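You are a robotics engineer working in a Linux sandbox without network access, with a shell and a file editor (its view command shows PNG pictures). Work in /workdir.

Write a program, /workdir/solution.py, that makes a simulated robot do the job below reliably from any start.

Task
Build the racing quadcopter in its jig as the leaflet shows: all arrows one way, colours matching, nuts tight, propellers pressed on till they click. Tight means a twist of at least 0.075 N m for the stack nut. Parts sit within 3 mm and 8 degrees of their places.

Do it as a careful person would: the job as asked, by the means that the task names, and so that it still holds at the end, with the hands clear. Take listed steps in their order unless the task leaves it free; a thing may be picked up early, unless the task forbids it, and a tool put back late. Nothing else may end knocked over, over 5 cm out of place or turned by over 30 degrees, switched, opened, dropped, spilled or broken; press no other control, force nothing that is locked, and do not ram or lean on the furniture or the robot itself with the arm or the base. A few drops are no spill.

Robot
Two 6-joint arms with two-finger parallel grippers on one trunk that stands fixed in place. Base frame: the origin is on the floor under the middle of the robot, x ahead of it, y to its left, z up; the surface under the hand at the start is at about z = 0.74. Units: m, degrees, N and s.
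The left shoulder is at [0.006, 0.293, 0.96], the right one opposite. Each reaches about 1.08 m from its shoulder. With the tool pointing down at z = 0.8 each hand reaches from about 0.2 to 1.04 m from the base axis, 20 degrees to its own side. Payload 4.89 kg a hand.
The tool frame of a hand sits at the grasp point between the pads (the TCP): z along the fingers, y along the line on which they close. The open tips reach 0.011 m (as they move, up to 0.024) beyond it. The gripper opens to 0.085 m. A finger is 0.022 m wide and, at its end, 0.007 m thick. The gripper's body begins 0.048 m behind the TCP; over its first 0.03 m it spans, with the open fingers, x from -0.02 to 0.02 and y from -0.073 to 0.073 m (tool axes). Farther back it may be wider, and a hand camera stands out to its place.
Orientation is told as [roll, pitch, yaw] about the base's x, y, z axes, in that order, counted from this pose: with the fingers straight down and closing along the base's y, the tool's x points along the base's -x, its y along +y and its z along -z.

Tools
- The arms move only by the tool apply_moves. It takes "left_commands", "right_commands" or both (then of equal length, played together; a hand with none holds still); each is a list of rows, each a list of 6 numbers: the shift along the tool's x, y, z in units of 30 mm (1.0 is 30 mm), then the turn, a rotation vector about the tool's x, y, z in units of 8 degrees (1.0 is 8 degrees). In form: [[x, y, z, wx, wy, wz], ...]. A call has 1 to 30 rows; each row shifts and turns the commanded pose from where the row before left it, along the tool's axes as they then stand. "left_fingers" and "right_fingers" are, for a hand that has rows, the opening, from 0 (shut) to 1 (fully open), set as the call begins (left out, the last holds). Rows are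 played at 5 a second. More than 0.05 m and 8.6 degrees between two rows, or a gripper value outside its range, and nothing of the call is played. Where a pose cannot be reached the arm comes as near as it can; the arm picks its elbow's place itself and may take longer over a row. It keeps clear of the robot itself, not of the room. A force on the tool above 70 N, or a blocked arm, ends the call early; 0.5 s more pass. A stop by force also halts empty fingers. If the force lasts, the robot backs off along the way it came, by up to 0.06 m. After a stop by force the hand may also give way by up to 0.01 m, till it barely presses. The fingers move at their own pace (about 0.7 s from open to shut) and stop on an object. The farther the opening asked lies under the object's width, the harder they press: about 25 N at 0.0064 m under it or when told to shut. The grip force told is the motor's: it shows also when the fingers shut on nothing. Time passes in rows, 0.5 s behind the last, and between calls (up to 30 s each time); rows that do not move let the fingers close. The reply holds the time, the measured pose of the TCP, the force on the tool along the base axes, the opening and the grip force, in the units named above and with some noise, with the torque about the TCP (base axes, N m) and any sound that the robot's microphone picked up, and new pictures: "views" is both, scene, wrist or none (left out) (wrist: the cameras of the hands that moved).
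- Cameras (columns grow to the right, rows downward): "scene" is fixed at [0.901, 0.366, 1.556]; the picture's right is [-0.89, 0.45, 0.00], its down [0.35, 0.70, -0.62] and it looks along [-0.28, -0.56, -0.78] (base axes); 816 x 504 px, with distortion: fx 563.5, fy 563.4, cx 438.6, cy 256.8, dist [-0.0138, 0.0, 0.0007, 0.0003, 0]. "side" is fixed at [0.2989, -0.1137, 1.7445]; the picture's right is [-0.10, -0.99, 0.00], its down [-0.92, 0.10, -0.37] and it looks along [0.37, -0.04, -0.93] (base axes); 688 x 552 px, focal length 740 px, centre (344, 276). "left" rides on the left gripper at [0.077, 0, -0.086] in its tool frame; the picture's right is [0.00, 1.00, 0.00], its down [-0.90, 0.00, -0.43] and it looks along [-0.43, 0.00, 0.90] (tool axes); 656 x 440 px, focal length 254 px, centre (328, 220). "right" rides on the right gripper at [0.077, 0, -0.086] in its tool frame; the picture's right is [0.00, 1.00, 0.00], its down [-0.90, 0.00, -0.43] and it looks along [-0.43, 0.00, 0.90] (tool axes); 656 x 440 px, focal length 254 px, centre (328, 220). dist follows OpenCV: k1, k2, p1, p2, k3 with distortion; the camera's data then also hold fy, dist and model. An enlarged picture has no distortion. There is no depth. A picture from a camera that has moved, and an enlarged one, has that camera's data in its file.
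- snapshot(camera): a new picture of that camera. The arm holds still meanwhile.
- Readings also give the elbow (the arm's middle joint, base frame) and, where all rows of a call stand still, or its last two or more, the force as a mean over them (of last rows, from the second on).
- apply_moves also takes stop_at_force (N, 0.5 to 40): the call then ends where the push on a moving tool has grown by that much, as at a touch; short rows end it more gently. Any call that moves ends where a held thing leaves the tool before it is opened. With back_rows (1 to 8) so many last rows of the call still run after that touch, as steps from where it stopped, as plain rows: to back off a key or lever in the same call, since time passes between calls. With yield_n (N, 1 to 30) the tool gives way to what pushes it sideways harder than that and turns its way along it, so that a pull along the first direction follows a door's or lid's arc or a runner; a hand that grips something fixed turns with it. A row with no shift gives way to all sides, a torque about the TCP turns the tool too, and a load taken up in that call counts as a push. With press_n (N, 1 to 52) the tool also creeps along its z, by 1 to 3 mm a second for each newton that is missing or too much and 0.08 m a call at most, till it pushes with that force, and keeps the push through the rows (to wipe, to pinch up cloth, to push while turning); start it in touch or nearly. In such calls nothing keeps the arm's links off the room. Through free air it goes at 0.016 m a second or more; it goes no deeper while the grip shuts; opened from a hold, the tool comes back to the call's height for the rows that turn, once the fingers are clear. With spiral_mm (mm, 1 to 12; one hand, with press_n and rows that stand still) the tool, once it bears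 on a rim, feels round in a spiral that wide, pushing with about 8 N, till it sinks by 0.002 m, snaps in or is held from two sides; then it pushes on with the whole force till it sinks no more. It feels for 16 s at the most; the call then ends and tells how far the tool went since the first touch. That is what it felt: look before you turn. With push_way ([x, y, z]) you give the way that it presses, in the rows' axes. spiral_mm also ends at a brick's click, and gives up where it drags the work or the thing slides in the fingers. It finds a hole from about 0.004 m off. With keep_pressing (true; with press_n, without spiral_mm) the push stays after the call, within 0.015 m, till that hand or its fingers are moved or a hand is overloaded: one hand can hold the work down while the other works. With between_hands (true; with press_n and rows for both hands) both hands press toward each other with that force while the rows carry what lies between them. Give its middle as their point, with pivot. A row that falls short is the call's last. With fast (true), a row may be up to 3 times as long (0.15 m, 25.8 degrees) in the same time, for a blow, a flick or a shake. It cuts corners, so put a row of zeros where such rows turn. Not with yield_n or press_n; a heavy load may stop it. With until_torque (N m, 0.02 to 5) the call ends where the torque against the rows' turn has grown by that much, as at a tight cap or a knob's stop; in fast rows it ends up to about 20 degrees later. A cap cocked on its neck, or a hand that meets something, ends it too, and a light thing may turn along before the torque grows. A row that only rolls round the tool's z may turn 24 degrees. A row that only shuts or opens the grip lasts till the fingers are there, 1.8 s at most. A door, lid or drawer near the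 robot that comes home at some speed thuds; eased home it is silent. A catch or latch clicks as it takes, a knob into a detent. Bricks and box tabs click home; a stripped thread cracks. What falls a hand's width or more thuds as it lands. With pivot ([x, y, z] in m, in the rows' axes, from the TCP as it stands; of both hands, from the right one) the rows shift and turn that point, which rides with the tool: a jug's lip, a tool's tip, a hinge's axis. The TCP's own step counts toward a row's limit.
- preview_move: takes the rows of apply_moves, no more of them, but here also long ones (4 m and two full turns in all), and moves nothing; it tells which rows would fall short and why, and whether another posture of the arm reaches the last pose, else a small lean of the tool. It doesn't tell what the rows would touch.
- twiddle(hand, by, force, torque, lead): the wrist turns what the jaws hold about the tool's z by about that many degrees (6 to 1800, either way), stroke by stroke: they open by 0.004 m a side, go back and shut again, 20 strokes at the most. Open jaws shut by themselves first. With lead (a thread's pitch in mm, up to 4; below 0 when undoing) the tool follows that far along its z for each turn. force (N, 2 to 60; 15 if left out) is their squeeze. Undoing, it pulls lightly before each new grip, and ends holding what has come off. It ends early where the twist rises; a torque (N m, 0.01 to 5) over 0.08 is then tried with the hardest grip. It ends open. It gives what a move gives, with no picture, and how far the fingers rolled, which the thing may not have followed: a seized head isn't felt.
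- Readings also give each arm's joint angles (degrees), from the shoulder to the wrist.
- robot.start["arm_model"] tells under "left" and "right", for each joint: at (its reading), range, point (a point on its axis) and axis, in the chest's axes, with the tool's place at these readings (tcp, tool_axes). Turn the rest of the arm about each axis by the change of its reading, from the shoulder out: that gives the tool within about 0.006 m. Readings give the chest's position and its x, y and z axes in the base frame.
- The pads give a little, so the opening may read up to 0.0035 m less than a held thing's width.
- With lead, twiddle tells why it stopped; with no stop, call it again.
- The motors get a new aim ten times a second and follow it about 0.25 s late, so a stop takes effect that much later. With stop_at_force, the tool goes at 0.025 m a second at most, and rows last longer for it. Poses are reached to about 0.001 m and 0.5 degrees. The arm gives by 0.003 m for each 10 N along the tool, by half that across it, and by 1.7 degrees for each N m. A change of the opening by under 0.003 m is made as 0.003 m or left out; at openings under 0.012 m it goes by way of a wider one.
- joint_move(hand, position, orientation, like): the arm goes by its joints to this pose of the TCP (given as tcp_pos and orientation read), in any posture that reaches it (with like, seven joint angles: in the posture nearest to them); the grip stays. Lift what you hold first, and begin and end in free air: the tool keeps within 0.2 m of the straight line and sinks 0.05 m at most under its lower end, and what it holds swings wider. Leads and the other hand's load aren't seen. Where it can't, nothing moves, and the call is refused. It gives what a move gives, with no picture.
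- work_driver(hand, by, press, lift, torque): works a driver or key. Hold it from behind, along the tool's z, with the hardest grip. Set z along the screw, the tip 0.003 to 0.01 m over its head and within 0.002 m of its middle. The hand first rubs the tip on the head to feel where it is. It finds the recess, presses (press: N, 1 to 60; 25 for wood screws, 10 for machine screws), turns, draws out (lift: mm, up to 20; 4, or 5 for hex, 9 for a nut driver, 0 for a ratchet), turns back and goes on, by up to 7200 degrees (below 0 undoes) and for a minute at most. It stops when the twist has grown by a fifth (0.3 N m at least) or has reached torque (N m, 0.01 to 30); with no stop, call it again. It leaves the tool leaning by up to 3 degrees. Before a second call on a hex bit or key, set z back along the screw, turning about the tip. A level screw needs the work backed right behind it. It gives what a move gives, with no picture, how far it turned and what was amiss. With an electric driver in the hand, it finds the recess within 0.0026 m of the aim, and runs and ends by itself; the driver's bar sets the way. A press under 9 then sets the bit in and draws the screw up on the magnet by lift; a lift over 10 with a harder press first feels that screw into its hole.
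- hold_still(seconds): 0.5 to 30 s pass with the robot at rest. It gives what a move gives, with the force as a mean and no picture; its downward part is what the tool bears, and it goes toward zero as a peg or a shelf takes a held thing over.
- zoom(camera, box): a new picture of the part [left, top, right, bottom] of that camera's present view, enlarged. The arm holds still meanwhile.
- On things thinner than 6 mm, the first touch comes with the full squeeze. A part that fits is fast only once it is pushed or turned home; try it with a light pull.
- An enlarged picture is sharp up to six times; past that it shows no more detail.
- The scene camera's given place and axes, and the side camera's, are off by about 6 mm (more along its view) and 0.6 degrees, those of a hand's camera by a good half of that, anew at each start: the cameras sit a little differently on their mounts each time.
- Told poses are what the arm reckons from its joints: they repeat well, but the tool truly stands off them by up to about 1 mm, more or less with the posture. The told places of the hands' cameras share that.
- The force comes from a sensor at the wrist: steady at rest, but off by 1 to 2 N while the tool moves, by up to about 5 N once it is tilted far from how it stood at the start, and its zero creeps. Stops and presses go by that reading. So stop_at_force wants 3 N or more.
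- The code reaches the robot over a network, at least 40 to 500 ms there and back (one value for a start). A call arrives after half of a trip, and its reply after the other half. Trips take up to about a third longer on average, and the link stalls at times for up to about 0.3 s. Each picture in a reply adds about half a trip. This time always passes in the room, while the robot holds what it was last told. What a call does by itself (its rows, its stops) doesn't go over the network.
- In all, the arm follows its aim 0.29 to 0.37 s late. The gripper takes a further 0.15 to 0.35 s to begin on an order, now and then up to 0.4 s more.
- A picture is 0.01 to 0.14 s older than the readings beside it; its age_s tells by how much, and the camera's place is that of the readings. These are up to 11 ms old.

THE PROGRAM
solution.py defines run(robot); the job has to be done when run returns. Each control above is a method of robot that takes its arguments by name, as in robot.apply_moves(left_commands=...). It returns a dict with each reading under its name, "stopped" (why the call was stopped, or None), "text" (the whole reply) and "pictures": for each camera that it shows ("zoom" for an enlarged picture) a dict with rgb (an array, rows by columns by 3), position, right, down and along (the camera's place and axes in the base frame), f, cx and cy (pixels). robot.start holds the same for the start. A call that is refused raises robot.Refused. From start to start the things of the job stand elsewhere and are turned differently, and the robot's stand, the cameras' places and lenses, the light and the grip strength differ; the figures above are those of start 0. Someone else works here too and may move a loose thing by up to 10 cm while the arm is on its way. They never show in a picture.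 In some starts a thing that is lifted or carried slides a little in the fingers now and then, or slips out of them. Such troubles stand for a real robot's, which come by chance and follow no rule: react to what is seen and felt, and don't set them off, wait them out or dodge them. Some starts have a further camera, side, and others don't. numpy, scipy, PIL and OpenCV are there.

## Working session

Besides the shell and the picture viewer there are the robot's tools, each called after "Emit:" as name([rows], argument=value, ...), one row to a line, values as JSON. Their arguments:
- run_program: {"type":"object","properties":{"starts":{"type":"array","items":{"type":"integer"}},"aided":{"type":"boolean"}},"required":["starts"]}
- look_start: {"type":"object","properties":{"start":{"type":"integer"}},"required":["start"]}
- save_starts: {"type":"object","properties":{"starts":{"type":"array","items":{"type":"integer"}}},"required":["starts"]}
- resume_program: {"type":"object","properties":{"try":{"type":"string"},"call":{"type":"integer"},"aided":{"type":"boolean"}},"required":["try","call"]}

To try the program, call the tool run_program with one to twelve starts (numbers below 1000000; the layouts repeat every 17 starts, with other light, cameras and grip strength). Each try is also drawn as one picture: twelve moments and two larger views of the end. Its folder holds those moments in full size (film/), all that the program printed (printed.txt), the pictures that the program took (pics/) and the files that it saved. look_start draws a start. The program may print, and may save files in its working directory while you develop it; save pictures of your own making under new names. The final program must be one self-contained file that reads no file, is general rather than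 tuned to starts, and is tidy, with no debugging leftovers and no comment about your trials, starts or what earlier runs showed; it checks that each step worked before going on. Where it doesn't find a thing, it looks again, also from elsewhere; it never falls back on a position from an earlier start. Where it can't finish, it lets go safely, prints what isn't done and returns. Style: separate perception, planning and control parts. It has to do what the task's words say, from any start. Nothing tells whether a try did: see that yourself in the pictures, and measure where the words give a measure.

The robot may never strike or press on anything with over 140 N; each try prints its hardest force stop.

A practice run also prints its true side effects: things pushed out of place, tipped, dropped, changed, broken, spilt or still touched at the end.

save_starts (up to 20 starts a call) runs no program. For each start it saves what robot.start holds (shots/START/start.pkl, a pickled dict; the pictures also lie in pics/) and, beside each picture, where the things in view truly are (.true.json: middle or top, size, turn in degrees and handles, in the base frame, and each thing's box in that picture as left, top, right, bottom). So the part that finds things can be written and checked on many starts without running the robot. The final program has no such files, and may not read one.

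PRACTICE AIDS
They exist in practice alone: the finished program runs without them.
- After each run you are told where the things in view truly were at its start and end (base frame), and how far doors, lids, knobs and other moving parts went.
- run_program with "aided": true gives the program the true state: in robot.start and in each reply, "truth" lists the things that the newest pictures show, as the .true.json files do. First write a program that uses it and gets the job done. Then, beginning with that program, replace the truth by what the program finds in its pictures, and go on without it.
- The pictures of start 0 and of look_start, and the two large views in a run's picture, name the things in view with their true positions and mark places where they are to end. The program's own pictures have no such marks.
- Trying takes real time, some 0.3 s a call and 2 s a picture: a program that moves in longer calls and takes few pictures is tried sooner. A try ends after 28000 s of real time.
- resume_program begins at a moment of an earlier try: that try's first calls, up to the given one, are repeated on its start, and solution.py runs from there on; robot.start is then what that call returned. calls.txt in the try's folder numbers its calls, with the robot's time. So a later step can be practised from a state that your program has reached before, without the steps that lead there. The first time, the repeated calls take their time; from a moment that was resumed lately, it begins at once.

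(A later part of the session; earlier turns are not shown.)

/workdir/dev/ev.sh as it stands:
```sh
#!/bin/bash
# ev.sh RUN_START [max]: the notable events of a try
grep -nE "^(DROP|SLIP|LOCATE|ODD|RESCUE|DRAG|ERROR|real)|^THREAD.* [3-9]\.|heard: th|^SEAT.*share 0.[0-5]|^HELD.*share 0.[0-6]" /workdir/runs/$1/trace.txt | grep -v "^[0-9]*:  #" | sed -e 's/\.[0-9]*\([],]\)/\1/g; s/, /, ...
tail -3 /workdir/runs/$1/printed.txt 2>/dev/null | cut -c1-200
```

Emit:
run_program(starts=[128,129,130,131,132,133,134,135,136,137,138,139])

```text
start 128: the program ran to its end; ended at 1677 s after 636 calls; force stops 0; side effects: none; picture: runs/035_start128/film.png
truly, at the start (base frame, m): bottom plate middle [0.818, -0.223, 0.766], turned -92.0 degrees; motor arm middle [0.565, 0.004, 0.755], turned -79.0 degrees; spacer sleeve middle [0.509, -0.249, 0.746], turned 32.0 degrees; motor arm middle [0.68, 0.047, 0.755], turned 177.0 degrees; spacer sleeve middle [0.798, 0.042, 0.746], turned -54.0 degrees; motor arm middle [0.874, 0.043, 0.755], turned -58.0 degrees; spacer sleeve middle [0.786, -0.113, 0.746], turned -14.0 degrees; motor arm middle [0.676, -0.1, 0.755], turned 111.0 degrees; spacer sleeve middle [0.632, 0.095, 0.746], turned 145.0 degrees; speed controller middle [0.944, -0.07, 0.744], turned -89.0 degrees; flight controller middle [0.678, -0.441, 0.746], turned 109.0 degrees; top plate middle [0.773, -0.483, 0.747], turned 17.0 degrees; push-on propeller middle [0.506, -0.614, 0.746], turned -43.0 degrees; stack nut middle [0.48, -0.363, 0.746], turned 85.0 degrees; push-on propeller middle [0.479, -0.469, 0.746], turned -22.0 degrees; stack nut middle [0.634, -0.512, 0.746], turned -35.0 degrees
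truly, at the end (base frame, m): bottom plate middle [0.664, -0.284, 0.788], turned -103.0 degrees; motor arm middle [0.698, -0.335, 0.78], turned -58.0 degrees; spacer sleeve middle [0.679, -0.305, 0.784], turned 19.0 degrees; motor arm middle [0.718, -0.248, 0.78], turned 32.0 degrees; spacer sleeve middle [0.649, -0.258, 0.784], turned -82.0 degrees; motor arm middle [0.63, -0.228, 0.78], turned 122.0 degrees; spacer sleeve middle [0.641, -0.296, 0.784], turned -27.0 degrees; motor arm middle [0.611, -0.315, 0.78], turned -147.0 degrees; spacer sleeve middle [0.688, -0.266, 0.784], turned 117.0 degrees; speed controller middle [0.664, -0.281, 0.774], turned -103.0 degrees; flight controller middle [0.664, -0.281, 0.796], turned -102.0 degrees; top plate middle [0.664, -0.281, 0.799], turned -103.0 degrees; push-on propeller middle [0.723, -0.375, 0.795], turned -58.0 degrees; stack nut middle [0.679, -0.305, 0.814], turned 87.0 degrees; push-on propeller middle [0.571, -0.34, 0.795], turned 33.0 degrees; stack nut middle [0.64, -0.297, 0.814], turned -12.0 degrees

start 129: the program ran to its end; ended at 1725 s after 652 calls; force stops 0; side effects: none; picture: runs/035_start129/film.png
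truly, at the start (base frame, m): bottom plate middle [0.89, -0.124, 0.766], turned -91.0 degrees; motor arm middle [0.645, 0.001, 0.755], turned -85.0 degrees; spacer sleeve middle [0.589, -0.203, 0.746], turned -154.0 degrees; motor arm middle [0.771, -0.002, 0.755], turned 128.0 degrees; spacer sleeve middle [0.747, -0.348, 0.746], turned -150.0 degrees; motor arm middle [0.887, 0.025, 0.755], turned 73.0 degrees; spacer sleeve middle [0.969, -0.049, 0.746], turned 1.0 degrees; motor arm middle [0.854, 0.151, 0.755], turned 179.0 degrees; spacer sleeve middle [0.694, 0.091, 0.746], turned -54.0 degrees; speed controller middle [0.615, -0.351, 0.744], turned 163.0 degrees; flight controller middle [0.847, -0.31, 0.746], turned -117.0 degrees; top plate middle [0.833, -0.599, 0.747], turned 115.0 degrees; push-on propeller middle [0.423, -0.38, 0.746], turned -154.0 degrees; stack nut middle [0.853, -0.48, 0.746], turned -45.0 degrees; push-on propeller middle [0.449, -0.521, 0.746], turned 38.0 degrees; stack nut middle [0.753, -0.44, 0.746], turned 73.0 degrees
truly, at the end (base frame, m): bottom plate middle [0.714, -0.233, 0.788], turned -102.0 degrees; motor arm middle [0.748, -0.285, 0.78], turned -59.0 degrees; spacer sleeve middle [0.73, -0.255, 0.784], turned -151.0 degrees; motor arm middle [0.661, -0.265, 0.78], turned -148.0 degrees; spacer sleeve middle [0.699, -0.208, 0.784], turned -146.0 degrees; motor arm middle [0.68, -0.177, 0.78], turned 122.0 degrees; spacer sleeve middle [0.738, -0.215, 0.784], turned -11.0 degrees; motor arm middle [0.768, -0.197, 0.78], turned 32.0 degrees; spacer sleeve middle [0.691, -0.246, 0.784], turned -78.0 degrees; speed controller middle [0.714, -0.231, 0.774], turned -102.0 degrees; flight controller middle [0.714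, -0.231, 0.796], turned -102.0 degrees; top plate middle [0.714, -0.231, 0.799], turned -102.0 degrees; push-on propeller middle [0.656, -0.138, 0.795], turned -58.0 degrees; stack nut middle [0.738, -0.216, 0.814], turned -25.0 degrees; push-on propeller middle [0.622, -0.29, 0.795], turned 32.0 degrees; stack nut middle [0.699, -0.207, 0.814], turned 91.0 degrees

start 130: the program ran to its end; ended at 1601 s after 619 calls; force stops 0; side effects: none; picture: runs/035_start130/film.png
truly, at the start (base frame, m): bottom plate middle [0.897, -0.18, 0.766], turned -96.0 degrees; motor arm middle [0.582, 0.019, 0.755], turned 54.0 degrees; spacer sleeve middle [0.669, 0.05, 0.746], turned -114.0 degrees; motor arm middle [0.781, 0.013, 0.755], turned 174.0 degrees; spacer sleeve middle [0.746, -0.091, 0.746], turned 87.0 degrees; motor arm middle [0.931, -0.007, 0.755], turned 176.0 degrees; spacer sleeve middle [0.767, -0.412, 0.746], turned 178.0 degrees; motor arm middle [0.953, 0.107, 0.755], turned 171.0 degrees; spacer sleeve middle [0.628, -0.153, 0.746], turned -67.0 degrees; speed controller middle [0.848, -0.319, 0.744], turned -101.0 degrees; flight controller middle [0.854, -0.425, 0.746], turned -106.0 degrees; top plate middle [0.882, -0.631, 0.747], turned -168.0 degrees; push-on propeller middle [0.551, -0.304, 0.746], turned 98.0 degrees; stack nut middle [0.576, -0.521, 0.746], turned 122.0 degrees; push-on propeller middle [0.456, -0.378, 0.746], turned 105.0 degrees; stack nut middle [0.588, -0.575, 0.746], turned -35.0 degrees
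truly, at the end (base frame, m): bottom plate middle [0.714, -0.284, 0.788], turned -103.0 degrees; motor arm middle [0.748, -0.335, 0.78], turned -57.0 degrees; spacer sleeve middle [0.738, -0.266, 0.784], turned -143.0 degrees; motor arm middle [0.661, -0.315, 0.78], turned -147.0 degrees; spacer sleeve middle [0.7, -0.257, 0.784], turned 74.0 degrees; motor arm middle [0.68, -0.228, 0.78], turned 123.0 degrees; spacer sleeve middle [0.729, -0.305, 0.784], turned 134.0 degrees; motor arm middle [0.768, -0.247, 0.78], turned 33.0 degrees; spacer sleeve middle [0.69, -0.296, 0.784], turned -80.0 degrees; speed controller middle [0.715, -0.281, 0.774], turned -104.0 degrees; flight controller middle [0.714, -0.281, 0.796], turned -103.0 degrees; top plate middle [0.714, -0.281, 0.799], turned -103.0 degrees; push-on propeller middle [0.774, -0.374, 0.795], turned 122.0 degrees; stack nut middle [0.69, -0.296, 0.814], turned 166.0 degrees; push-on propeller middle [0.622, -0.34, 0.795], turned 33.0 degrees; stack nut middle [0.738, -0.266, 0.814], turned -1.0 degrees

start 131: the program ran to its end; ended at 1619 s after 607 calls; force stops 0; side effects: none; picture: runs/035_start131/film.png
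truly, at the start (base frame, m): bottom plate middle [0.907, -0.101, 0.766], turned -111.0 degrees; motor arm middle [0.8, 0.094, 0.755], turned -119.0 degrees; spacer sleeve middle [0.704, 0.011, 0.746], turned 5.0 degrees; motor arm middle [0.462, -0.015, 0.755], turned -143.0 degrees; spacer sleeve middle [0.603, -0.323, 0.746], turned -37.0 degrees; motor arm middle [0.983, 0.057, 0.755], turned 135.0 degrees; spacer sleeve middle [0.895, 0.189, 0.746], turned 68.0 degrees; motor arm middle [0.586, 0.234, 0.755], turned -45.0 degrees; spacer sleeve middle [0.548, -0.098, 0.746], turned 64.0 degrees; speed controller middle [0.788, -0.037, 0.744], turned 149.0 degrees; flight controller middle [0.713, -0.352, 0.746], turned -56.0 degrees; top plate middle [0.809, -0.511, 0.747], turned -172.0 degrees; push-on propeller middle [0.427, -0.373, 0.746], turned -8.0 degrees; stack nut middle [0.521, -0.214, 0.746], turned -122.0 degrees; push-on propeller middle [0.517, -0.368, 0.746], turned -163.0 degrees; stack nut middle [0.673, -0.542, 0.746], turned -48.0 degrees
truly, at the end (base frame, m): bottom plate middle [0.714, -0.183, 0.788], turned -102.0 degrees; motor arm middle [0.748, -0.235, 0.78], turned -58.0 degrees; spacer sleeve middle [0.699, -0.158, 0.784], turned 1.0 degrees; motor arm middle [0.661, -0.215, 0.78], turned -147.0 degrees; spacer sleeve middle [0.73, -0.204, 0.784], turned -22.0 degrees; motor arm middle [0.68, -0.127, 0.78], turned 122.0 degrees; spacer sleeve middle [0.738, -0.166, 0.784], turned 56.0 degrees; motor arm middle [0.768, -0.147, 0.78], turned 32.0 degrees; spacer sleeve middle [0.691, -0.196, 0.784], turned 53.0 degrees; speed controller middle [0.714, -0.181, 0.774], turned -102.0 degrees; flight controller middle [0.714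, -0.181, 0.796], turned -102.0 degrees; top plate middle [0.714, -0.181, 0.799], turned -103.0 degrees; push-on propeller middle [0.773, -0.274, 0.795], turned -58.0 degrees; stack nut middle [0.73, -0.205, 0.814], turned -117.0 degrees; push-on propeller middle [0.622, -0.24, 0.795], turned -147.0 degrees; stack nut middle [0.738, -0.166, 0.814], turned -12.0 degrees

start 132: the program ran to its end; ended at 1512 s after 596 calls; force stops 0; side effects: none; picture: runs/035_start132/film.png
truly, at the start (base frame, m): bottom plate middle [0.849, -0.109, 0.766], turned -99.0 degrees; motor arm middle [0.702, 0.132, 0.755], turned 73.0 degrees; spacer sleeve middle [0.616, 0.2, 0.746], turned 47.0 degrees; motor arm middle [0.476, -0.078, 0.755], turned -53.0 degrees; spacer sleeve middle [0.696, -0.037, 0.746], turned -107.0 degrees; motor arm middle [0.833, 0.07, 0.755], turned 101.0 degrees; spacer sleeve middle [0.619, 0.031, 0.746], turned 35.0 degrees; motor arm middle [0.482, 0.072, 0.755], turned -32.0 degrees; spacer sleeve middle [0.773, -0.036, 0.746], turned -154.0 degrees; speed controller middle [0.825, -0.222, 0.744], turned -89.0 degrees; flight controller middle [0.771, -0.387, 0.746], turned -80.0 degrees; top plate middle [0.377, -0.35, 0.747], turned -40.0 degrees; push-on propeller middle [0.455, -0.241, 0.746], turned 176.0 degrees; stack nut middle [0.777, -0.498, 0.746], turned 72.0 degrees; push-on propeller middle [0.584, -0.332, 0.746], turned 90.0 degrees; stack nut middle [0.489, -0.402, 0.746], turned 7.0 degrees
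truly, at the end (base frame, m): bottom plate middle [0.664, -0.184, 0.788], turned -102.0 degrees; motor arm middle [0.698, -0.235, 0.78], turned -58.0 degrees; spacer sleeve middle [0.689, -0.166, 0.784], turned 20.0 degrees; motor arm middle [0.611, -0.215, 0.78], turned -147.0 degrees; spacer sleeve middle [0.68, -0.205, 0.784], turned -119.0 degrees; motor arm middle [0.63, -0.128, 0.78], turned 123.0 degrees; spacer sleeve middle [0.65, -0.157, 0.784], turned 23.0 degrees; motor arm middle [0.718, -0.147, 0.78], turned 32.0 degrees; spacer sleeve middle [0.641, -0.196, 0.784], turned -166.0 degrees; speed controller middle [0.665, -0.181, 0.774], turned -102.0 degrees; flight controller middle [0.665, -0.181, 0.796], turned -103.0 degrees; top plate middle [0.665, -0.181, 0.799], turned -103.0 degrees; push-on propeller middle [0.722, -0.274, 0.795], turned 122.0 degrees; stack nut middle [0.688, -0.166, 0.814], turned 112.0 degrees; push-on propeller middle [0.572, -0.241, 0.795], turned 33.0 degrees; stack nut middle [0.649, -0.157, 0.814], turned 45.0 degrees

start 133: the program ran to its end; ended at 1695 s after 692 calls; force stops 0; side effects: none; picture: runs/035_start133/film.png
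truly, at the start (base frame, m): bottom plate middle [0.836, -0.092, 0.766], turned -100.0 degrees; motor arm middle [0.577, 0.167, 0.755], turned 8.0 degrees; spacer sleeve middle [0.895, 0.045, 0.746], turned -40.0 degrees; motor arm middle [0.687, 0.056, 0.755], turned 64.0 degrees; spacer sleeve middle [0.547, -0.137, 0.746], turned -14.0 degrees; motor arm middle [0.714, -0.045, 0.755], turned -5.0 degrees; spacer sleeve middle [0.847, 0.012, 0.746], turned 102.0 degrees; motor arm middle [0.816, 0.097, 0.755], turned 119.0 degrees; spacer sleeve middle [0.612, -0.315, 0.746], turned -146.0 degrees; speed controller middle [0.792, -0.222, 0.744], turned 87.0 degrees; flight controller middle [0.773, -0.328, 0.746], turned -112.0 degrees; top plate middle [0.77, -0.427, 0.747], turned -108.0 degrees; push-on propeller middle [0.439, -0.238, 0.746], turned 79.0 degrees; stack nut middle [0.516, -0.083, 0.746], turned -100.0 degrees; push-on propeller middle [0.604, -0.358, 0.746], turned -100.0 degrees; stack nut middle [0.698, -0.546, 0.746], turned -118.0 degrees
truly, at the end (base frame, m): bottom plate middle [0.664, -0.183, 0.788], turned -102.0 degrees; motor arm middle [0.63, -0.127, 0.78], turned 122.0 degrees; spacer sleeve middle [0.688, -0.165, 0.784], turned -50.0 degrees; motor arm middle [0.611, -0.214, 0.78], turned -148.0 degrees; spacer sleeve middle [0.68, -0.204, 0.784], turned 9.0 degrees; motor arm middle [0.698, -0.234, 0.78], turned -58.0 degrees; spacer sleeve middle [0.649, -0.157, 0.784], turned 90.0 degrees; motor arm middle [0.718, -0.147, 0.78], turned 32.0 degrees; spacer sleeve middle [0.641, -0.196, 0.784], turned -140.0 degrees; speed controller middle [0.664, -0.181, 0.774], turned -102.0 degrees; flight controller middle [0.664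, -0.181, 0.796], turned -102.0 degrees; top plate middle [0.665, -0.181, 0.799], turned -103.0 degrees; push-on propeller middle [0.723, -0.274, 0.795], turned 122.0 degrees; stack nut middle [0.68, -0.205, 0.814], turned -104.0 degrees; push-on propeller middle [0.572, -0.239, 0.795], turned -148.0 degrees; stack nut middle [0.688, -0.166, 0.814], turned -84.0 degrees

start 134: the program ran to its end; ended at 1765 s after 632 calls; force stops 0; side effects: none; picture: runs/035_start134/film.png
truly, at the start (base frame, m): bottom plate middle [0.859, -0.057, 0.766], turned -117.0 degrees; motor arm middle [0.755, -0.03, 0.755], turned 86.0 degrees; spacer sleeve middle [0.521, -0.126, 0.746], turned 28.0 degrees; motor arm middle [0.693, 0.072, 0.755], turned -85.0 degrees; spacer sleeve middle [0.471, -0.143, 0.746], turned 174.0 degrees; motor arm middle [0.877, 0.082, 0.755], turned 163.0 degrees; spacer sleeve middle [0.639, 0.084, 0.746], turned 139.0 degrees; motor arm middle [0.474, 0.089, 0.755], turned 116.0 degrees; spacer sleeve middle [0.456, -0.09, 0.746], turned -3.0 degrees; speed controller middle [0.772, -0.477, 0.744], turned 126.0 degrees; flight controller middle [0.804, -0.326, 0.746], turned -106.0 degrees; top plate middle [0.612, -0.39, 0.747], turned 90.0 degrees; push-on propeller middle [0.696, -0.377, 0.746], turned -172.0 degrees; stack nut middle [0.426, -0.232, 0.746], turned -109.0 degrees; push-on propeller middle [0.463, -0.523, 0.746], turned -17.0 degrees; stack nut middle [0.785, -0.146, 0.746], turned -147.0 degrees
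truly, at the end (base frame, m): bottom plate middle [0.664, -0.184, 0.788], turned -102.0 degrees; motor arm middle [0.698, -0.235, 0.78], turned -58.0 degrees; spacer sleeve middle [0.68, -0.205, 0.784], turned 15.0 degrees; motor arm middle [0.718, -0.147, 0.78], turned 32.0 degrees; spacer sleeve middle [0.641, -0.196, 0.784], turned 161.0 degrees; motor arm middle [0.63, -0.129, 0.78], turned 123.0 degrees; spacer sleeve middle [0.688, -0.166, 0.784], turned 111.0 degrees; motor arm middle [0.611, -0.215, 0.78], turned -147.0 degrees; spacer sleeve middle [0.65, -0.157, 0.784], turned -16.0 degrees; speed controller middle [0.665, -0.181, 0.774], turned -103.0 degrees; flight controller middle [0.664, -0.181, 0.796], turned -103.0 degrees; top plate middle [0.664, -0.181, 0.799], turned -103.0 degrees; push-on propeller middle [0.722, -0.274, 0.795], turned 112.0 degrees; stack nut middle [0.68, -0.205, 0.814], turned -100.0 degrees; push-on propeller middle [0.758, -0.122, 0.795], turned 32.0 degrees; stack nut middle [0.688, -0.166, 0.814], turned -144.0 degrees

start 135: the program ran to its end; ended at 1783 s after 663 calls; force stops 0; side effects: none; picture: runs/035_start135/film.png
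truly, at the start (base frame, m): bottom plate middle [0.6, -0.006, 0.766], turned 1.0 degrees; motor arm middle [0.632, 0.199, 0.755], turned -170.0 degrees; spacer sleeve middle [0.509, 0.011, 0.746], turned 56.0 degrees; motor arm middle [0.652, 0.096, 0.755], turned -56.0 degrees; spacer sleeve middle [0.514, -0.134, 0.746], turned 132.0 degrees; motor arm middle [0.968, 0.115, 0.755], turned 29.0 degrees; spacer sleeve middle [0.788, -0.165, 0.746], turned 175.0 degrees; motor arm middle [0.774, 0.172, 0.755], turned 105.0 degrees; spacer sleeve middle [0.826, 0.137, 0.746], turned 8.0 degrees; speed controller middle [0.857, -0.517, 0.744], turned 115.0 degrees; flight controller middle [0.79, -0.294, 0.746], turned -101.0 degrees; top plate middle [0.695, -0.489, 0.747], turned -81.0 degrees; push-on propeller middle [0.588, -0.498, 0.746], turned 134.0 degrees; stack nut middle [0.746, -0.405, 0.746], turned 69.0 degrees; push-on propeller middle [0.409, -0.291, 0.746], turned 38.0 degrees; stack nut middle [0.656, -0.347, 0.746], turned 176.0 degrees
truly, at the end (base frame, m): bottom plate middle [0.664, -0.183, 0.788], turned -103.0 degrees; motor arm middle [0.698, -0.235, 0.78], turned -58.0 degrees; spacer sleeve middle [0.65, -0.158, 0.784], turned 45.0 degrees; motor arm middle [0.611, -0.215, 0.78], turned -147.0 degrees; spacer sleeve middle [0.641, -0.196, 0.784], turned 120.0 degrees; motor arm middle [0.63, -0.127, 0.78], turned 122.0 degrees; spacer sleeve middle [0.68, -0.205, 0.784], turned -137.0 degrees; motor arm middle [0.719, -0.147, 0.78], turned 32.0 degrees; spacer sleeve middle [0.689, -0.166, 0.784], turned -1.0 degrees; speed controller middle [0.665, -0.181, 0.774], turned -102.0 degrees; flight controller middle [0.665, -0.181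, 0.796], turned -103.0 degrees; top plate middle [0.665, -0.181, 0.799], turned -102.0 degrees; push-on propeller middle [0.605, -0.088, 0.795], turned 123.0 degrees; stack nut middle [0.641, -0.196, 0.814], turned 94.0 degrees; push-on propeller middle [0.572, -0.24, 0.795], turned 33.0 degrees; stack nut middle [0.68, -0.205, 0.814], turned -159.0 degrees

start 136: the program ran to its end; ended at 1991 s after 706 calls; force stops 0; side effects: none; picture: runs/035_start136/film.png
truly, at the start (base frame, m): bottom plate middle [0.818, -0.085, 0.766], turned -101.0 degrees; motor arm middle [0.456, -0.094, 0.755], turned 73.0 degrees; spacer sleeve middle [0.622, 0.19, 0.746], turned -41.0 degrees; motor arm middle [0.688, 0.129, 0.755], turned -86.0 degrees; spacer sleeve middle [0.783, -0.298, 0.746], turned 159.0 degrees; motor arm middle [0.815, 0.016, 0.755], turned 11.0 degrees; spacer sleeve middle [0.721, -0.066, 0.746], turned -89.0 degrees; motor arm middle [0.613, -0.024, 0.755], turned -8.0 degrees; spacer sleeve middle [0.803, 0.102, 0.746], turned -28.0 degrees; speed controller middle [0.745, -0.362, 0.744], turned -91.0 degrees; flight controller middle [0.788, -0.449, 0.746], turned -178.0 degrees; top plate middle [0.493, -0.365, 0.747], turned 21.0 degrees; push-on propeller middle [0.617, -0.438, 0.746], turned 162.0 degrees; stack nut middle [0.688, -0.591, 0.746], turned -9.0 degrees; push-on propeller middle [0.532, -0.556, 0.746], turned 167.0 degrees; stack nut middle [0.543, -0.186, 0.746], turned -10.0 degrees
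truly, at the end (base frame, m): bottom plate middle [0.664, -0.183, 0.788], turned -103.0 degrees; motor arm middle [0.698, -0.235, 0.78], turned -58.0 degrees; spacer sleeve middle [0.688, -0.165, 0.784], turned -64.0 degrees; motor arm middle [0.718, -0.147, 0.78], turned 31.0 degrees; spacer sleeve middle [0.64, -0.196, 0.784], turned 163.0 degrees; motor arm middle [0.631, -0.127, 0.78], turned 122.0 degrees; spacer sleeve middle [0.679, -0.204, 0.784], turned -101.0 degrees; motor arm middle [0.611, -0.215, 0.78], turned -147.0 degrees; spacer sleeve middle [0.649, -0.157, 0.784], turned -40.0 degrees; speed controller middle [0.664, -0.181, 0.774], turned -102.0 degrees; flight controller middle [0.664, -0.181, 0.796], turned -102.0 degrees; top plate middle [0.664, -0.181, 0.799], turned -102.0 degrees; push-on propeller middle [0.723, -0.274, 0.795], turned 122.0 degrees; stack nut middle [0.688, -0.166, 0.814], turned 24.0 degrees; push-on propeller middle [0.758, -0.123, 0.795], turned -149.0 degrees; stack nut middle [0.679, -0.205, 0.814], turned -5.0 degrees

start 137: the program ran to its end; ended at 1672 s after 673 calls; force stops 0; side effects: none; picture: runs/035_start137/film.png
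truly, at the start (base frame, m): bottom plate middle [0.884, -0.107, 0.766], turned -96.0 degrees; motor arm middle [0.564, 0.095, 0.755], turned -77.0 degrees; spacer sleeve middle [0.659, 0.242, 0.746], turned 144.0 degrees; motor arm middle [0.849, 0.163, 0.755], turned -174.0 degrees; spacer sleeve middle [0.634, -0.007, 0.746], turned -85.0 degrees; motor arm middle [0.935, 0.064, 0.755], turned -64.0 degrees; spacer sleeve middle [0.701, 0.027, 0.746], turned -37.0 degrees; motor arm middle [0.802, -0.022, 0.755], turned -70.0 degrees; spacer sleeve middle [0.639, -0.037, 0.746], turned 121.0 degrees; speed controller middle [0.878, -0.219, 0.744], turned -103.0 degrees; flight controller middle [0.573, -0.286, 0.746], turned -39.0 degrees; top plate middle [0.786, -0.434, 0.747], turned 79.0 degrees; push-on propeller middle [0.81, -0.322, 0.746], turned -59.0 degrees; stack nut middle [0.565, -0.142, 0.746], turned -52.0 degrees; push-on propeller middle [0.495, -0.429, 0.746], turned -172.0 degrees; stack nut middle [0.693, -0.32, 0.746], turned -59.0 degrees
truly, at the end (base frame, m): bottom plate middle [0.713, -0.184, 0.788], turned -103.0 degrees; motor arm middle [0.748, -0.235, 0.78], turned -57.0 degrees; spacer sleeve middle [0.738, -0.167, 0.784], turned 117.0 degrees; motor arm middle [0.768, -0.148, 0.78], turned 32.0 degrees; spacer sleeve middle [0.69, -0.197, 0.784], turned -97.0 degrees; motor arm middle [0.68, -0.128, 0.78], turned 122.0 degrees; spacer sleeve middle [0.699, -0.158, 0.784], turned -50.0 degrees; motor arm middle [0.66, -0.215, 0.78], turned -148.0 degrees; spacer sleeve middle [0.729, -0.206, 0.784], turned 94.0 degrees; speed controller middle [0.714, -0.182, 0.774], turned -103.0 degrees; flight controller middle [0.714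, -0.182, 0.796], turned -103.0 degrees; top plate middle [0.714, -0.182, 0.799], turned -102.0 degrees; push-on propeller middle [0.656, -0.089, 0.795], turned -58.0 degrees; stack nut middle [0.699, -0.158, 0.814], turned -44.0 degrees; push-on propeller middle [0.621, -0.24, 0.795], turned -148.0 degrees; stack nut middle [0.729, -0.206, 0.814], turned -17.0 degrees

start 138: the program ran to its end; ended at 1783 s after 672 calls; force stops 0; side effects: none; picture: runs/035_start138/film.png
truly, at the start (base frame, m): bottom plate middle [0.847, -0.11, 0.766], turned -101.0 degrees; motor arm middle [0.569, -0.056, 0.755], turned -103.0 degrees; spacer sleeve middle [0.807, -0.011, 0.746], turned -11.0 degrees; motor arm middle [0.685, 0.094, 0.755], turned 35.0 degrees; spacer sleeve middle [0.53, 0.052, 0.746], turned -74.0 degrees; motor arm middle [1.009, 0.05, 0.755], turned 136.0 degrees; spacer sleeve middle [0.486, -0.018, 0.746], turned -140.0 degrees; motor arm middle [0.841, 0.115, 0.755], turned 89.0 degrees; spacer sleeve middle [0.736, -0.062, 0.746], turned 164.0 degrees; speed controller middle [0.81, -0.236, 0.744], turned -122.0 degrees; flight controller middle [0.777, -0.334, 0.746], turned -75.0 degrees; top plate middle [0.629, -0.314, 0.747], turned 17.0 degrees; push-on propeller middle [0.797, -0.476, 0.746], turned -176.0 degrees; stack nut middle [0.382, -0.303, 0.746], turned 122.0 degrees; push-on propeller middle [0.471, -0.295, 0.746], turned -130.0 degrees; stack nut middle [0.58, -0.458, 0.746], turned 176.0 degrees
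truly, at the end (base frame, m): bottom plate middle [0.664, -0.184, 0.788], turned -102.0 degrees; motor arm middle [0.698, -0.235, 0.78], turned -58.0 degrees; spacer sleeve middle [0.64, -0.196, 0.784], turned -28.0 degrees; motor arm middle [0.611, -0.215, 0.78], turned -147.0 degrees; spacer sleeve middle [0.688, -0.166, 0.784], turned -102.0 degrees; motor arm middle [0.63, -0.127, 0.78], turned 122.0 degrees; spacer sleeve middle [0.649, -0.157, 0.784], turned -151.0 degrees; motor arm middle [0.718, -0.147, 0.78], turned 33.0 degrees; spacer sleeve middle [0.679, -0.204, 0.784], turned 150.0 degrees; speed controller middle [0.664, -0.181, 0.774], turned -102.0 degrees; flight controller middle [0.664, -0.181, 0.796], turned -102.0 degrees; top plate middle [0.664, -0.181, 0.799], turned -102.0 degrees; push-on propeller middle [0.723, -0.275, 0.795], turned 122.0 degrees; stack nut middle [0.64, -0.196, 0.814], turned 155.0 degrees; push-on propeller middle [0.571, -0.24, 0.795], turned -147.0 degrees; stack nut middle [0.649, -0.157, 0.814], turned -146.0 degrees

start 139: the program ran to its end; ended at 1708 s after 687 calls; force stops 0; side effects: none; picture: runs/035_start139/film.png
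truly, at the start (base frame, m): bottom plate middle [0.623, 0.028, 0.766], turned -83.0 degrees; motor arm middle [0.558, 0.289, 0.755], turned -124.0 degrees; spacer sleeve middle [0.52, -0.137, 0.746], turned 152.0 degrees; motor arm middle [0.715, 0.027, 0.755], turned -93.0 degrees; spacer sleeve middle [0.719, 0.189, 0.746], turned -95.0 degrees; motor arm middle [1.003, 0.085, 0.755], turned -179.0 degrees; spacer sleeve middle [0.808, -0.115, 0.746], turned 179.0 degrees; motor arm middle [0.796, 0.07, 0.755], turned 92.0 degrees; spacer sleeve middle [0.553, -0.058, 0.746], turned -105.0 degrees; speed controller middle [0.79, -0.212, 0.744], turned -99.0 degrees; flight controller middle [0.685, -0.336, 0.746], turned -162.0 degrees; top plate middle [0.78, -0.38, 0.747], turned -91.0 degrees; push-on propeller middle [0.363, -0.294, 0.746], turned -159.0 degrees; stack nut middle [0.467, -0.144, 0.746], turned 67.0 degrees; push-on propeller middle [0.752, -0.545, 0.746], turned -131.0 degrees; stack nut middle [0.75, -0.32, 0.746], turned -169.0 degrees
truly, at the end (base frame, m): bottom plate middle [0.664, -0.184, 0.788], turned -102.0 degrees; motor arm middle [0.698, -0.235, 0.78], turned -57.0 degrees; spacer sleeve middle [0.68, -0.206, 0.784], turned 138.0 degrees; motor arm middle [0.611, -0.215, 0.78], turned -148.0 degrees; spacer sleeve middle [0.688, -0.167, 0.784], turned -123.0 degrees; motor arm middle [0.63, -0.128, 0.78], turned 122.0 degrees; spacer sleeve middle [0.641, -0.197, 0.784], turned 152.0 degrees; motor arm middle [0.717, -0.148, 0.78], turned 33.0 degrees; spacer sleeve middle [0.649, -0.158, 0.784], turned -119.0 degrees; speed controller middle [0.665, -0.182, 0.774], turned -102.0 degrees; flight controller middle [0.664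, -0.182, 0.796], turned -102.0 degrees; top plate middle [0.664, -0.182, 0.799], turned -102.0 degrees; push-on propeller middle [0.723, -0.274, 0.795], turned 122.0 degrees; stack nut middle [0.649, -0.158, 0.814], turned 55.0 degrees; push-on propeller middle [0.757, -0.123, 0.795], turned -147.0 degrees; stack nut middle [0.68, -0.205, 0.814], turned -136.0 degrees
```

```bash
cd /workdir; for d in runs/035_*; do echo "== $d $(grep -c . $d/printed.txt) $(head -c 300 $d/printed.txt)"; dev/ev.sh $(basename $d) 9 | grep -v real | cut -c1-150; done 2>&1 | head -70; grep -n "propeller\|STRAIGHT" runs/035_start134/trace.txt | cut -c1-140 | tail -32
```

```text
== runs/035_start128 0 
653:SLIP red propeller [669,-432,798,35,-0,0]
661:LOCATE red propeller [655,-452,744,-144,41,27] tilt 50 e -0.14 f 0.11 b 0.01 s 0.47
663:LOCATE red propeller [661,-452,741,-141,42,27] tilt 51 e -0.09 f 0.15 b 0.01 s 0.52
668:ODD red propeller [[633,-485]]
676:LOCATE red propeller [634,-482,739,-141,0,0] tilt 0 e 0.62 f 1.33 b 0.00 s 0.99
== runs/035_start129 0 
== runs/035_start130 0 
177:LOCATE blue motor arm [793,-65,738,179,-0,0] tilt 0 e 0.50 f 1.15 b 0.00 s 0.89
== runs/035_start131 0 
== runs/035_start132 0 
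== runs/035_start133 0 
392:LOCATE spacer sleeve [683,-328,739,-67,7,6] tilt 10 e 0.61 f 0.74 b 0.00 s 0.97
504:SLIP flight controller [712,-191,827,-102,-0,-0]
512:LOCATE flight controller [735,-189,748,-117,0,1] tilt 2 e 0.29 f 0.62 b 0.08 s 0.86
514:RESCUE flight controller right [736,-189,778,-27,0,1] [774,-12,769,20,0,0] 0 cant 0 out 0
534:LOCATE flight controller [774,-12,738,-69,0,0] tilt 0 e 0.39 f 1.51 b 0.00 s 0.90
== runs/035_start134 0 
769:SLIP blue propeller [619,-310,810,98,-0,0]
777:LOCATE blue propeller [580,-356,739,-106,0,0] tilt 1 e 0.54 f 1.05 b 0.00 s 0.99
== runs/035_start135 0 
115:SLIP bottom plate [615,-64,786,-40,-0,0]
123:LOCATE bottom plate [613,-25,739,-30,-0,0] tilt 0 e 0.75 f 0.32 b 0.22 s 0.88
== runs/035_start136 0 
115:HELD bottom plate [2,0,-13,-0,1,-11] s 0.49
130:LOCATE bottom plate [568,73,739,32,-0,-0] tilt 0 e 0.93 f 1.26 b 0.00 s 0.91
250:SLIP red motor arm [719,3,789,10,-0,0]
258:LOCATE red motor arm [640,-196,773,117,-39,95] tilt 104 e -0.33 f -0.67 b 0.24 s 0.26
260:LOCATE red motor arm [640,-196,773,117,-39,95] tilt 104 e -0.33 f -0.67 b 0.24 s 0.26
265:ODD red motor arm [[805,38],[914,270],[858,284],[1085,-42],[800,295],[925,322]]
273:LOCATE red motor arm [733,14,739,17,0,-0] tilt 0 e 0.45 f 1.15 b 0.00 s 0.88
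289:LOCATE red motor arm [817,32,739,17,0,-0] tilt 0 e 0.41 f 1.10 b 0.00 s 0.85
495:SLIP spacer sleeve [645,66,776,-9,0,-0]
== runs/035_start137 0 
== runs/035_start138 0 
206:SLIP blue motor arm [578,40,787,-43,-0,-0]
214:LOCATE blue motor arm [589,47,740,-27,0,-0] tilt 1 e 0.30 f 0.76 b 0.00 s 0.82
649:LOCATE stack nut [586,-504,739,19,-1,-0] tilt 1 e 0.34 f 0.82 b 0.00 s 0.94
814:SLIP blue propeller [643,-292,809,146,-0,-0]
822:LOCATE blue propeller [615,-340,739,-37,-0,0] tilt 1 e 0.60 f 1.16 b 0.00 s 1.00
== runs/035_start139 0 
296:LOCATE blue motor arm [766,73,739,96,0,0] tilt 0 e 0.43 f 1.15 b 0.00 s 0.86
661:GRASP red propeller [0.16, 0.08, 0.0, -0.04, 0.0, -0.0] share 0.97 sup 128
665:HELD red propeller [-0.14, -0.01, -0.14, 0.04, 0.24, -0.1] share 0.91 sup 108
671:DEPTH red propeller [0.12, -0.07, -0.24, -0.17, -0.06, -0.2]
677:STRAIGHT red motor arm 1.7 0.7
681:SEAT red propeller [0.08, 1.03, 0.28, -8.92, 0.57, 0.23] share 0.97 sup 138
690:CONFIRM blue propeller [-0.4, 0.2, 0.0, 0.14, 0.0, 0.0] share 0.99 sup 143
691:UPRIGHT blue propeller 195 123
696:GRASP blue propeller [0.12, -0.04, 0.01, -0.01, -0.0, 0.0] share 0.97 sup 128
700:HELD blue propeller [0.08, 0.06, 0.15, -0.0, 0.66, -0.05] share 0.96 sup 125
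705:DEPTH blue propeller [0.32, 0.41, 0.95, -0.04, -0.06, 0.15]
711:STRAIGHT blue motor arm -2.3 -2.1
715:SEAT blue propeller [0.41, 0.22, -0.89, 179.34, -0.72, -0.08] share 0.97 sup 138
724:CONFIRM red propeller [0.39, -0.13, 0.0, 0.01, 0.0, 0.0] share 1.00 sup 148
725:UPRIGHT red propeller 197 125
730:GRASP red propeller [-0.35, -0.11, 0.0, 0.01, 0.0, -0.0] share 0.96 sup 123
734:HELD red propeller [0.1, 0.01, -0.08, 0.03, -0.29, 0.05] share 0.94 sup 117
738:DEPTH red propeller [-0.0, -0.05, 0.62, 0.03, 0.09, -0.05]
745:STRAIGHT red motor arm -0.4 0.1
749:SEAT red propeller [0.59, 0.46, -0.42, -0.11, -0.32, -0.45] share 0.95 sup 130
758:CONFIRM blue propeller [0.26, -0.39, -0.0, 0.0, 0.0, 0.0] share 0.99 sup 143
759:UPRIGHT blue propeller 190 118
764:GRASP blue propeller [-0.56, -0.07, 0.0, 0.02, -0.0, 0.0] share 0.92 sup 110
769:SLIP blue propeller [619.37, -310.84, 810.87, 98.98, -0.25, 0.26]
776:CASE blue propeller 0
777:LOCATE blue propeller [580.63, -356.67, 739.11, -106.21, 0.35, 0.52] tilt 1 edges 0.54 filled 1.05 before 0.00 share 0.99 sup 525
780:CONFIRM blue propeller [-0.68, 0.09, 0.0, 0.06, 0.0, 0.0] share 1.00 sup 148
781:UPRIGHT blue propeller 194 122
786:GRASP blue propeller [0.05, 0.04, 0.01, -0.01, 0.0, 0.0] share 0.97 sup 128
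790:HELD blue propeller [-0.07, -0.05, 0.15, 0.03, -0.65, 0.06] share 0.96 sup 123
795:DEPTH blue propeller [-0.12, -0.02, 1.06, 0.14, -0.05, 0.06]
802:STRAIGHT blue motor arm 1.5 1.0
806:SEAT blue propeller [0.56, 0.57, -0.12, -179.26, 0.56, -0.3] share 0.96 sup 133
```

```bash
cd /workdir; cat dev/t_stats.py; grep -h "^SEAT.*propeller" runs/03[2-5]_*/trace.txt | awk '{print $4,$5,$6,$7}' | python3 -c "
import sys
v=[]
for l in sys.stdin:
    y=float(l.split(',')[3]); v.append(abs((y+90)%180-90))
v.sort(); print(len(v), v[len(v)//2], v[-12:])"; grep -n "def propeller_kind" -A32 src/25_parts.py
```

```text
import re,sys,glob,numpy as np,collections
np.set_printoptions(suppress=True,precision=1,linewidth=170)
D=collections.defaultdict(list)
for f in [f for a in sys.argv[2:] for f in glob.glob(f'/workdir/runs/{a}*/trace.txt')]:
    for l in open(f):
        m=re.match(r'([A-Z]+) (?:red |blue )?(.*?) (\[.*?\])(?: share ([\d.]+))?',l)
        if m and re.fullmatch(sys.argv[1],m[1]): D[m[1],m[2]].append(eval(m[3])+[float(m[4] or 1)])
for k in sorted(D):
    a=np.array(D[k]); print(f'{k[0]:8}{k[1]:18}{len(a):3} mean',a[:,:6].mean(0),'maxabs',np.abs(a[:,:6]).max(0),'share min',np.sort(a[:,6])[:3]*100)
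164 0.3100000000000023 [1.4199999999999875, 1.4699999999999989, 1.5300000000000011, 1.5499999999999972, 1.6500000000000057, 1.6599999999999966, 1.730000000000004, 1.9899999999999949, 2.0900000000000034, 2.1700000000000017, 2.519999999999996, 8.920000000000002]
274:def propeller_kind(colour, twist):
275-    blade = [(10, 3.55, 2.8), (16, 4.95, 3.05), (24, 7.2, 3.55), (32, 7.65, 3.3), (40, 7.2, 2.7),
276-             (48, 5.85, 1.85), (54, 3.95, 1.15), (57, 1.6, 0.5)]
277-    rim = [(x, -y, 6.2 - twist * z) for x, y, z in blade] \
278-        + [(x, y, 6.2 + twist * z) for x, y, z in reversed(blade)]
279-    pieces = [moved(line(a, b, side=ALWAYS), pose(yaw=turn))
280-              for a, b in zip(rim, rim[1:]) for turn in (0, 180)]
281-    pieces.append(circle(0, 0, 12.4, 7.9, count=48))
282-    solids = [drum(0, 0, 8, 0, 12.4), Solid(0, 0, 50, 0.5, 7, 2.5, 10)]
283-
284-    def blades(points):
285-        x, y, z = np.moveaxis(points, -1, 0)
286-        half, rise = (np.interp(np.abs(x), *np.transpose(blade)[[0, column]]) for column in (1, 2))
287-        off_blade = np.abs(z - 6.2 - twist * np.sign(x) * y * rise / half) - 0.8
288-        return np.max([off_blade, np.abs(y) - half, np.abs(x) - 57.0], axis=0)
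289-
290-    return Kind(f"{colour} propeller", colour, Outline(pieces), solids, symmetry=180,
291-                grip=Grip(0.0, 15.9, 2.5, (0, 180)),
292-                holds=pinches(0.0, 6.2, 15.9, (0, 180)) + flat_pinches(12.4),
293-                underside=bores([(0, 0)], 2.7, DARKER, 48) + bores([(0, 0)], 7.9, EITHER, 48),
294-                body=solids[:1], blades=blades)
295-
296-
297-JIG = jig_kind()
298-BOTTOM_PLATE = bottom_plate_kind()
299-MOTOR_ARM = {colour: motor_arm_kind(colour) for colour in ("red", "blue")}
300-SPEED_CONTROLLER = speed_controller_kind()
301-SLEEVE = sleeve_kind()
302-FLIGHT_CONTROLLER = flight_controller_kind()
303-TOP_PLATE = top_plate_kind()
304-NUT = nut_kind()
305-PROPELLER = {"red": propeller_kind("red", 1), "blue": propeller_kind("blue", -1)}
306-BOARDS = (SPEED_CONTROLLER, FLIGHT_CONTROLLER, TOP_PLATE)
```

```bash
cd /workdir; sed -n 660,682p runs/035_start134/trace.txt | cut -c1-210; echo; sed -n 105,132p runs/035_start136/trace.txt | cut -c1-190
```

```text
  #515 pic167 right f=535.2
GRASP red propeller [0.16, 0.08, 0.0, -0.04, 0.0, -0.0] share 0.97 sup 128
  #516 t=1548.1 apply r 2  p=[696.2, -376.4, 804.6] o=[0.1, -0.3, 98.2] F=[0.2, 0.2, -0.5] w=16.0 g=28.8
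  #517 t=1550.9 apply r 9  p=[723.7, -274.4, 835.7] o=[-0.1, -0.3, 32.6] F=[0.4, 0.3, -0.7] w=16.0 g=29.2
  #518 pic168 right f=563.8
HELD red propeller [-0.14, -0.01, -0.14, 0.04, 0.24, -0.1] share 0.91 sup 108
TARGET red motor arm [-1.81, 0.31, 0.08, -1.33, 0.0, 0.0] share 0.95 sup 103
  #519 t=1554.8 apply r 2  p=[722.9, -275.2, 825.0] o=[-0.1, -0.3, 31.1] F=[0.5, 0.2, -0.4] w=16.0 g=28.7
  #520 t=1556.2 apply r 2  p=[722.7, -274.8, 825.4] o=[-0.1, -0.3, 31.1] F=[0.5, -0.1, -0.5] w=16.0 g=28.6
  #521 t=1557.6 apply r 2  p=[721.9, -275.2, 824.8] o=[-0.1, -0.3, 31.1] F=[0.5, 0.3, -0.4] w=16.0 g=29.1
  #522 t=1559.4 apply r 4 {'stop_at_force': 8.0} p=[722.4, -275.0, 815.4] o=[-0.2, -0.4, 31.1] F=[-0.6, 0.0, 5.2] w=15.6 g=28.7
DEPTH red propeller [0.12, -0.07, -0.24, -0.17, -0.06, -0.2]
  #523 t=1562.0 apply r 8 {'press_n': 26.0} p=[723.0, -274.9, 812.3] o=[-0.3, -0.2, 31.2] F=[-3.9, 0.7, 25.4] w=15.6 g=29.1 heard: snap
  #524 t=1563.8 apply r 4  p=[723.0, -275.0, 812.4] o=[-0.2, -0.3, 31.2] F=[0.5, 1.1, 8.0] w=15.6 g=28.7
  #525 t=1565.5 apply r 4  p=[722.5, -274.9, 812.4] o=[-0.3, -0.3, 31.1] F=[2.2, -0.2, 3.5] w=15.6 g=28.6
  #526 t=1567.3 apply r 4  p=[722.6, -274.9, 812.4] o=[-0.2, -0.2, 31.2] F=[0.1, -0.2, 1.9] w=15.6 g=29.3
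  #527 t=1568.5 apply r 1 {'stop_at_force': 7.0} p=[723.2, -274.6, 812.4] o=[-0.2, -0.2, 31.3] F=[-0.5, -0.9, 2.5] w=15.6 g=29.3
STRAIGHT red motor arm 1.7 0.7
  #528 t=1570.7 apply r 4 {'right_fingers': 0.258} p=[723.8, -274.3, 812.0] o=[-0.3, -0.2, 31.3] F=[0.5, -1.1, 1.9] w=21.6 g=0.1
  #529 t=1572.5 apply r 4  p=[723.3, -273.9, 866.2] o=[-0.3, -0.2, 31.3] F=[0.8, -0.2, -0.9] w=22.0 g=0.1
  #530 pic169 right f=664.7
SEAT red propeller [0.08, 1.03, 0.28, -8.92, 0.57, 0.23] share 0.97 sup 138
  #531 t=1576.6 apply r 9 {'right_fingers': 1.0} p=[753.6, -33.0, 941.6] o=[-0.2, 17.3, 0.1] F=[0.3, 0.1, -1.4] w=85.2 g=0.0

UPRIGHT bottom plate 524 -148
  #90 t=171.5 apply r 2  p=[811.8, -121.5, 795.2] o=[0.3, -0.2, -100.6] F=[0.0, -0.2, 0.4] w=28.9 g=0.0
  #91 t=173.8 apply r 6 {'stop_at_force': 5.0} p=[811.8, -121.7, 773.6] o=[-0.1, 0.4, -100.6] F=[-0.1, -0.3, 0.2] w=28.9 g=0.1
  #92 t=176.3 apply r 4 {'right_fingers': 0.0} p=[811.9, -121.8, 773.9] o=[-0.1, 0.4, -100.6] F=[0.0, -0.1, 0.3] w=21.1 g=43.4
  #93 pic42 right f=437.2
GRASP bottom plate [-0.19, 0.06, 0.02, 0.0, -0.0, -0.0] share 0.92 sup 451
  #94 t=178.9 apply r 3  p=[811.6, -121.8, 820.6] o=[-0.1, 0.4, -100.6] F=[0.1, -0.2, -0.5] w=21.1 g=43.5
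  #95 t=181.3 apply r 7  p=[656.8, -220.8, 822.2] o=[0.5, 0.5, -103.1] F=[-0.5, 0.1, 0.3] w=21.1 g=43.2
  #96 t=182.5 apply r 1  p=[657.6, -222.2, 817.3] o=[-0.1, 0.2, -102.8] F=[1.1, -6.8, 5.2] w=21.1 g=43.7
  #97 pic43 right f=441.1
HELD bottom plate [2.32, 0.96, -13.98, -0.71, 1.88, -11.2] share 0.49 sup -151
  #98 t=186.5 apply r 4  p=[656.1, -220.1, 854.9] o=[-0.4, 0.0, -102.4] F=[-0.1, 0.0, -0.9] w=21.1 g=43.9
  #99 t=192.5 apply r 18  p=[608.4, 99.0, 821.5] o=[0.1, -0.3, 32.8] F=[-0.2, -0.2, -0.6] w=21.1 g=43.4
  #100 t=193.8 apply r 1  p=[608.4, 99.3, 801.9] o=[-0.1, 0.0, 33.3] F=[-0.2, -0.1, -0.4] w=21.1 g=43.8
  #101 t=195.8 apply r 9 {'stop_at_force': 4.0} p=[608.4, 99.1, 792.5] o=[-0.1, 0.4, 33.2] F=[-0.3, 0.0, -0.5] w=21.1 g=44.1 stopped in row 5 (right hand): the force on the tool changed by a
  #102 t=197.8 apply r 4 {'right_fingers': 0.341} p=[608.4, 99.0, 792.7] o=[0.2, 0.0, 33.2] F=[0.0, -0.2, 0.3] w=28.9 g=0.1
  #103 t=199.4 apply r 3  p=[608.2, 98.8, 837.6] o=[0.2, -0.1, 33.1] F=[-0.1, 0.3, 0.2] w=28.9 g=0.1
  #104 t=200.9 apply r 2  p=[608.5, 99.1, 898.2] o=[0.2, -0.1, 33.1] F=[-0.1, -0.1, -0.1] w=28.9 g=0.1
  #105 t=203.1 apply r 6 {'right_fingers': 1.0} p=[653.3, 115.3, 975.3] o=[-0.4, 13.0, 0.0] F=[-0.2, -0.4, 0.0] w=84.6 g=0.1
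  #106 pic44 right f=539.0
  #107 t=205.9 apply r 5 {'right_fingers': 1.0} p=[508.6, 76.9, 989.9] o=[0.1, -22.1, 0.1] F=[-0.4, 0.2, 0.1] w=84.6 g=0.1
  #108 pic45 right f=605.3
  #109 t=209.1 apply r 8 {'right_fingers': 1.0} p=[669.2, -82.8, 933.2] o=[0.1, 19.0, -0.2] F=[-0.1, -0.2, 1.0] w=84.6 g=0.1
  #110 pic46 right f=491.4
CASE bottom plate 0
LOCATE bottom plate [568.09, 73.37, 739.75, 32.68, -0.12, -0.04] tilt 0 edges 0.93 filled 1.26 before 0.00 share 0.91 sup 1627
  #111 t=222.9 apply r 8 {'right_fingers': 0.341} p=[601.1, 94.2, 828.8] o=[0.1, 0.0, 32.7] F=[0.1, 0.0, 0.3] w=29.3 g=0.1
  #112 pic47 right f=541.7
```

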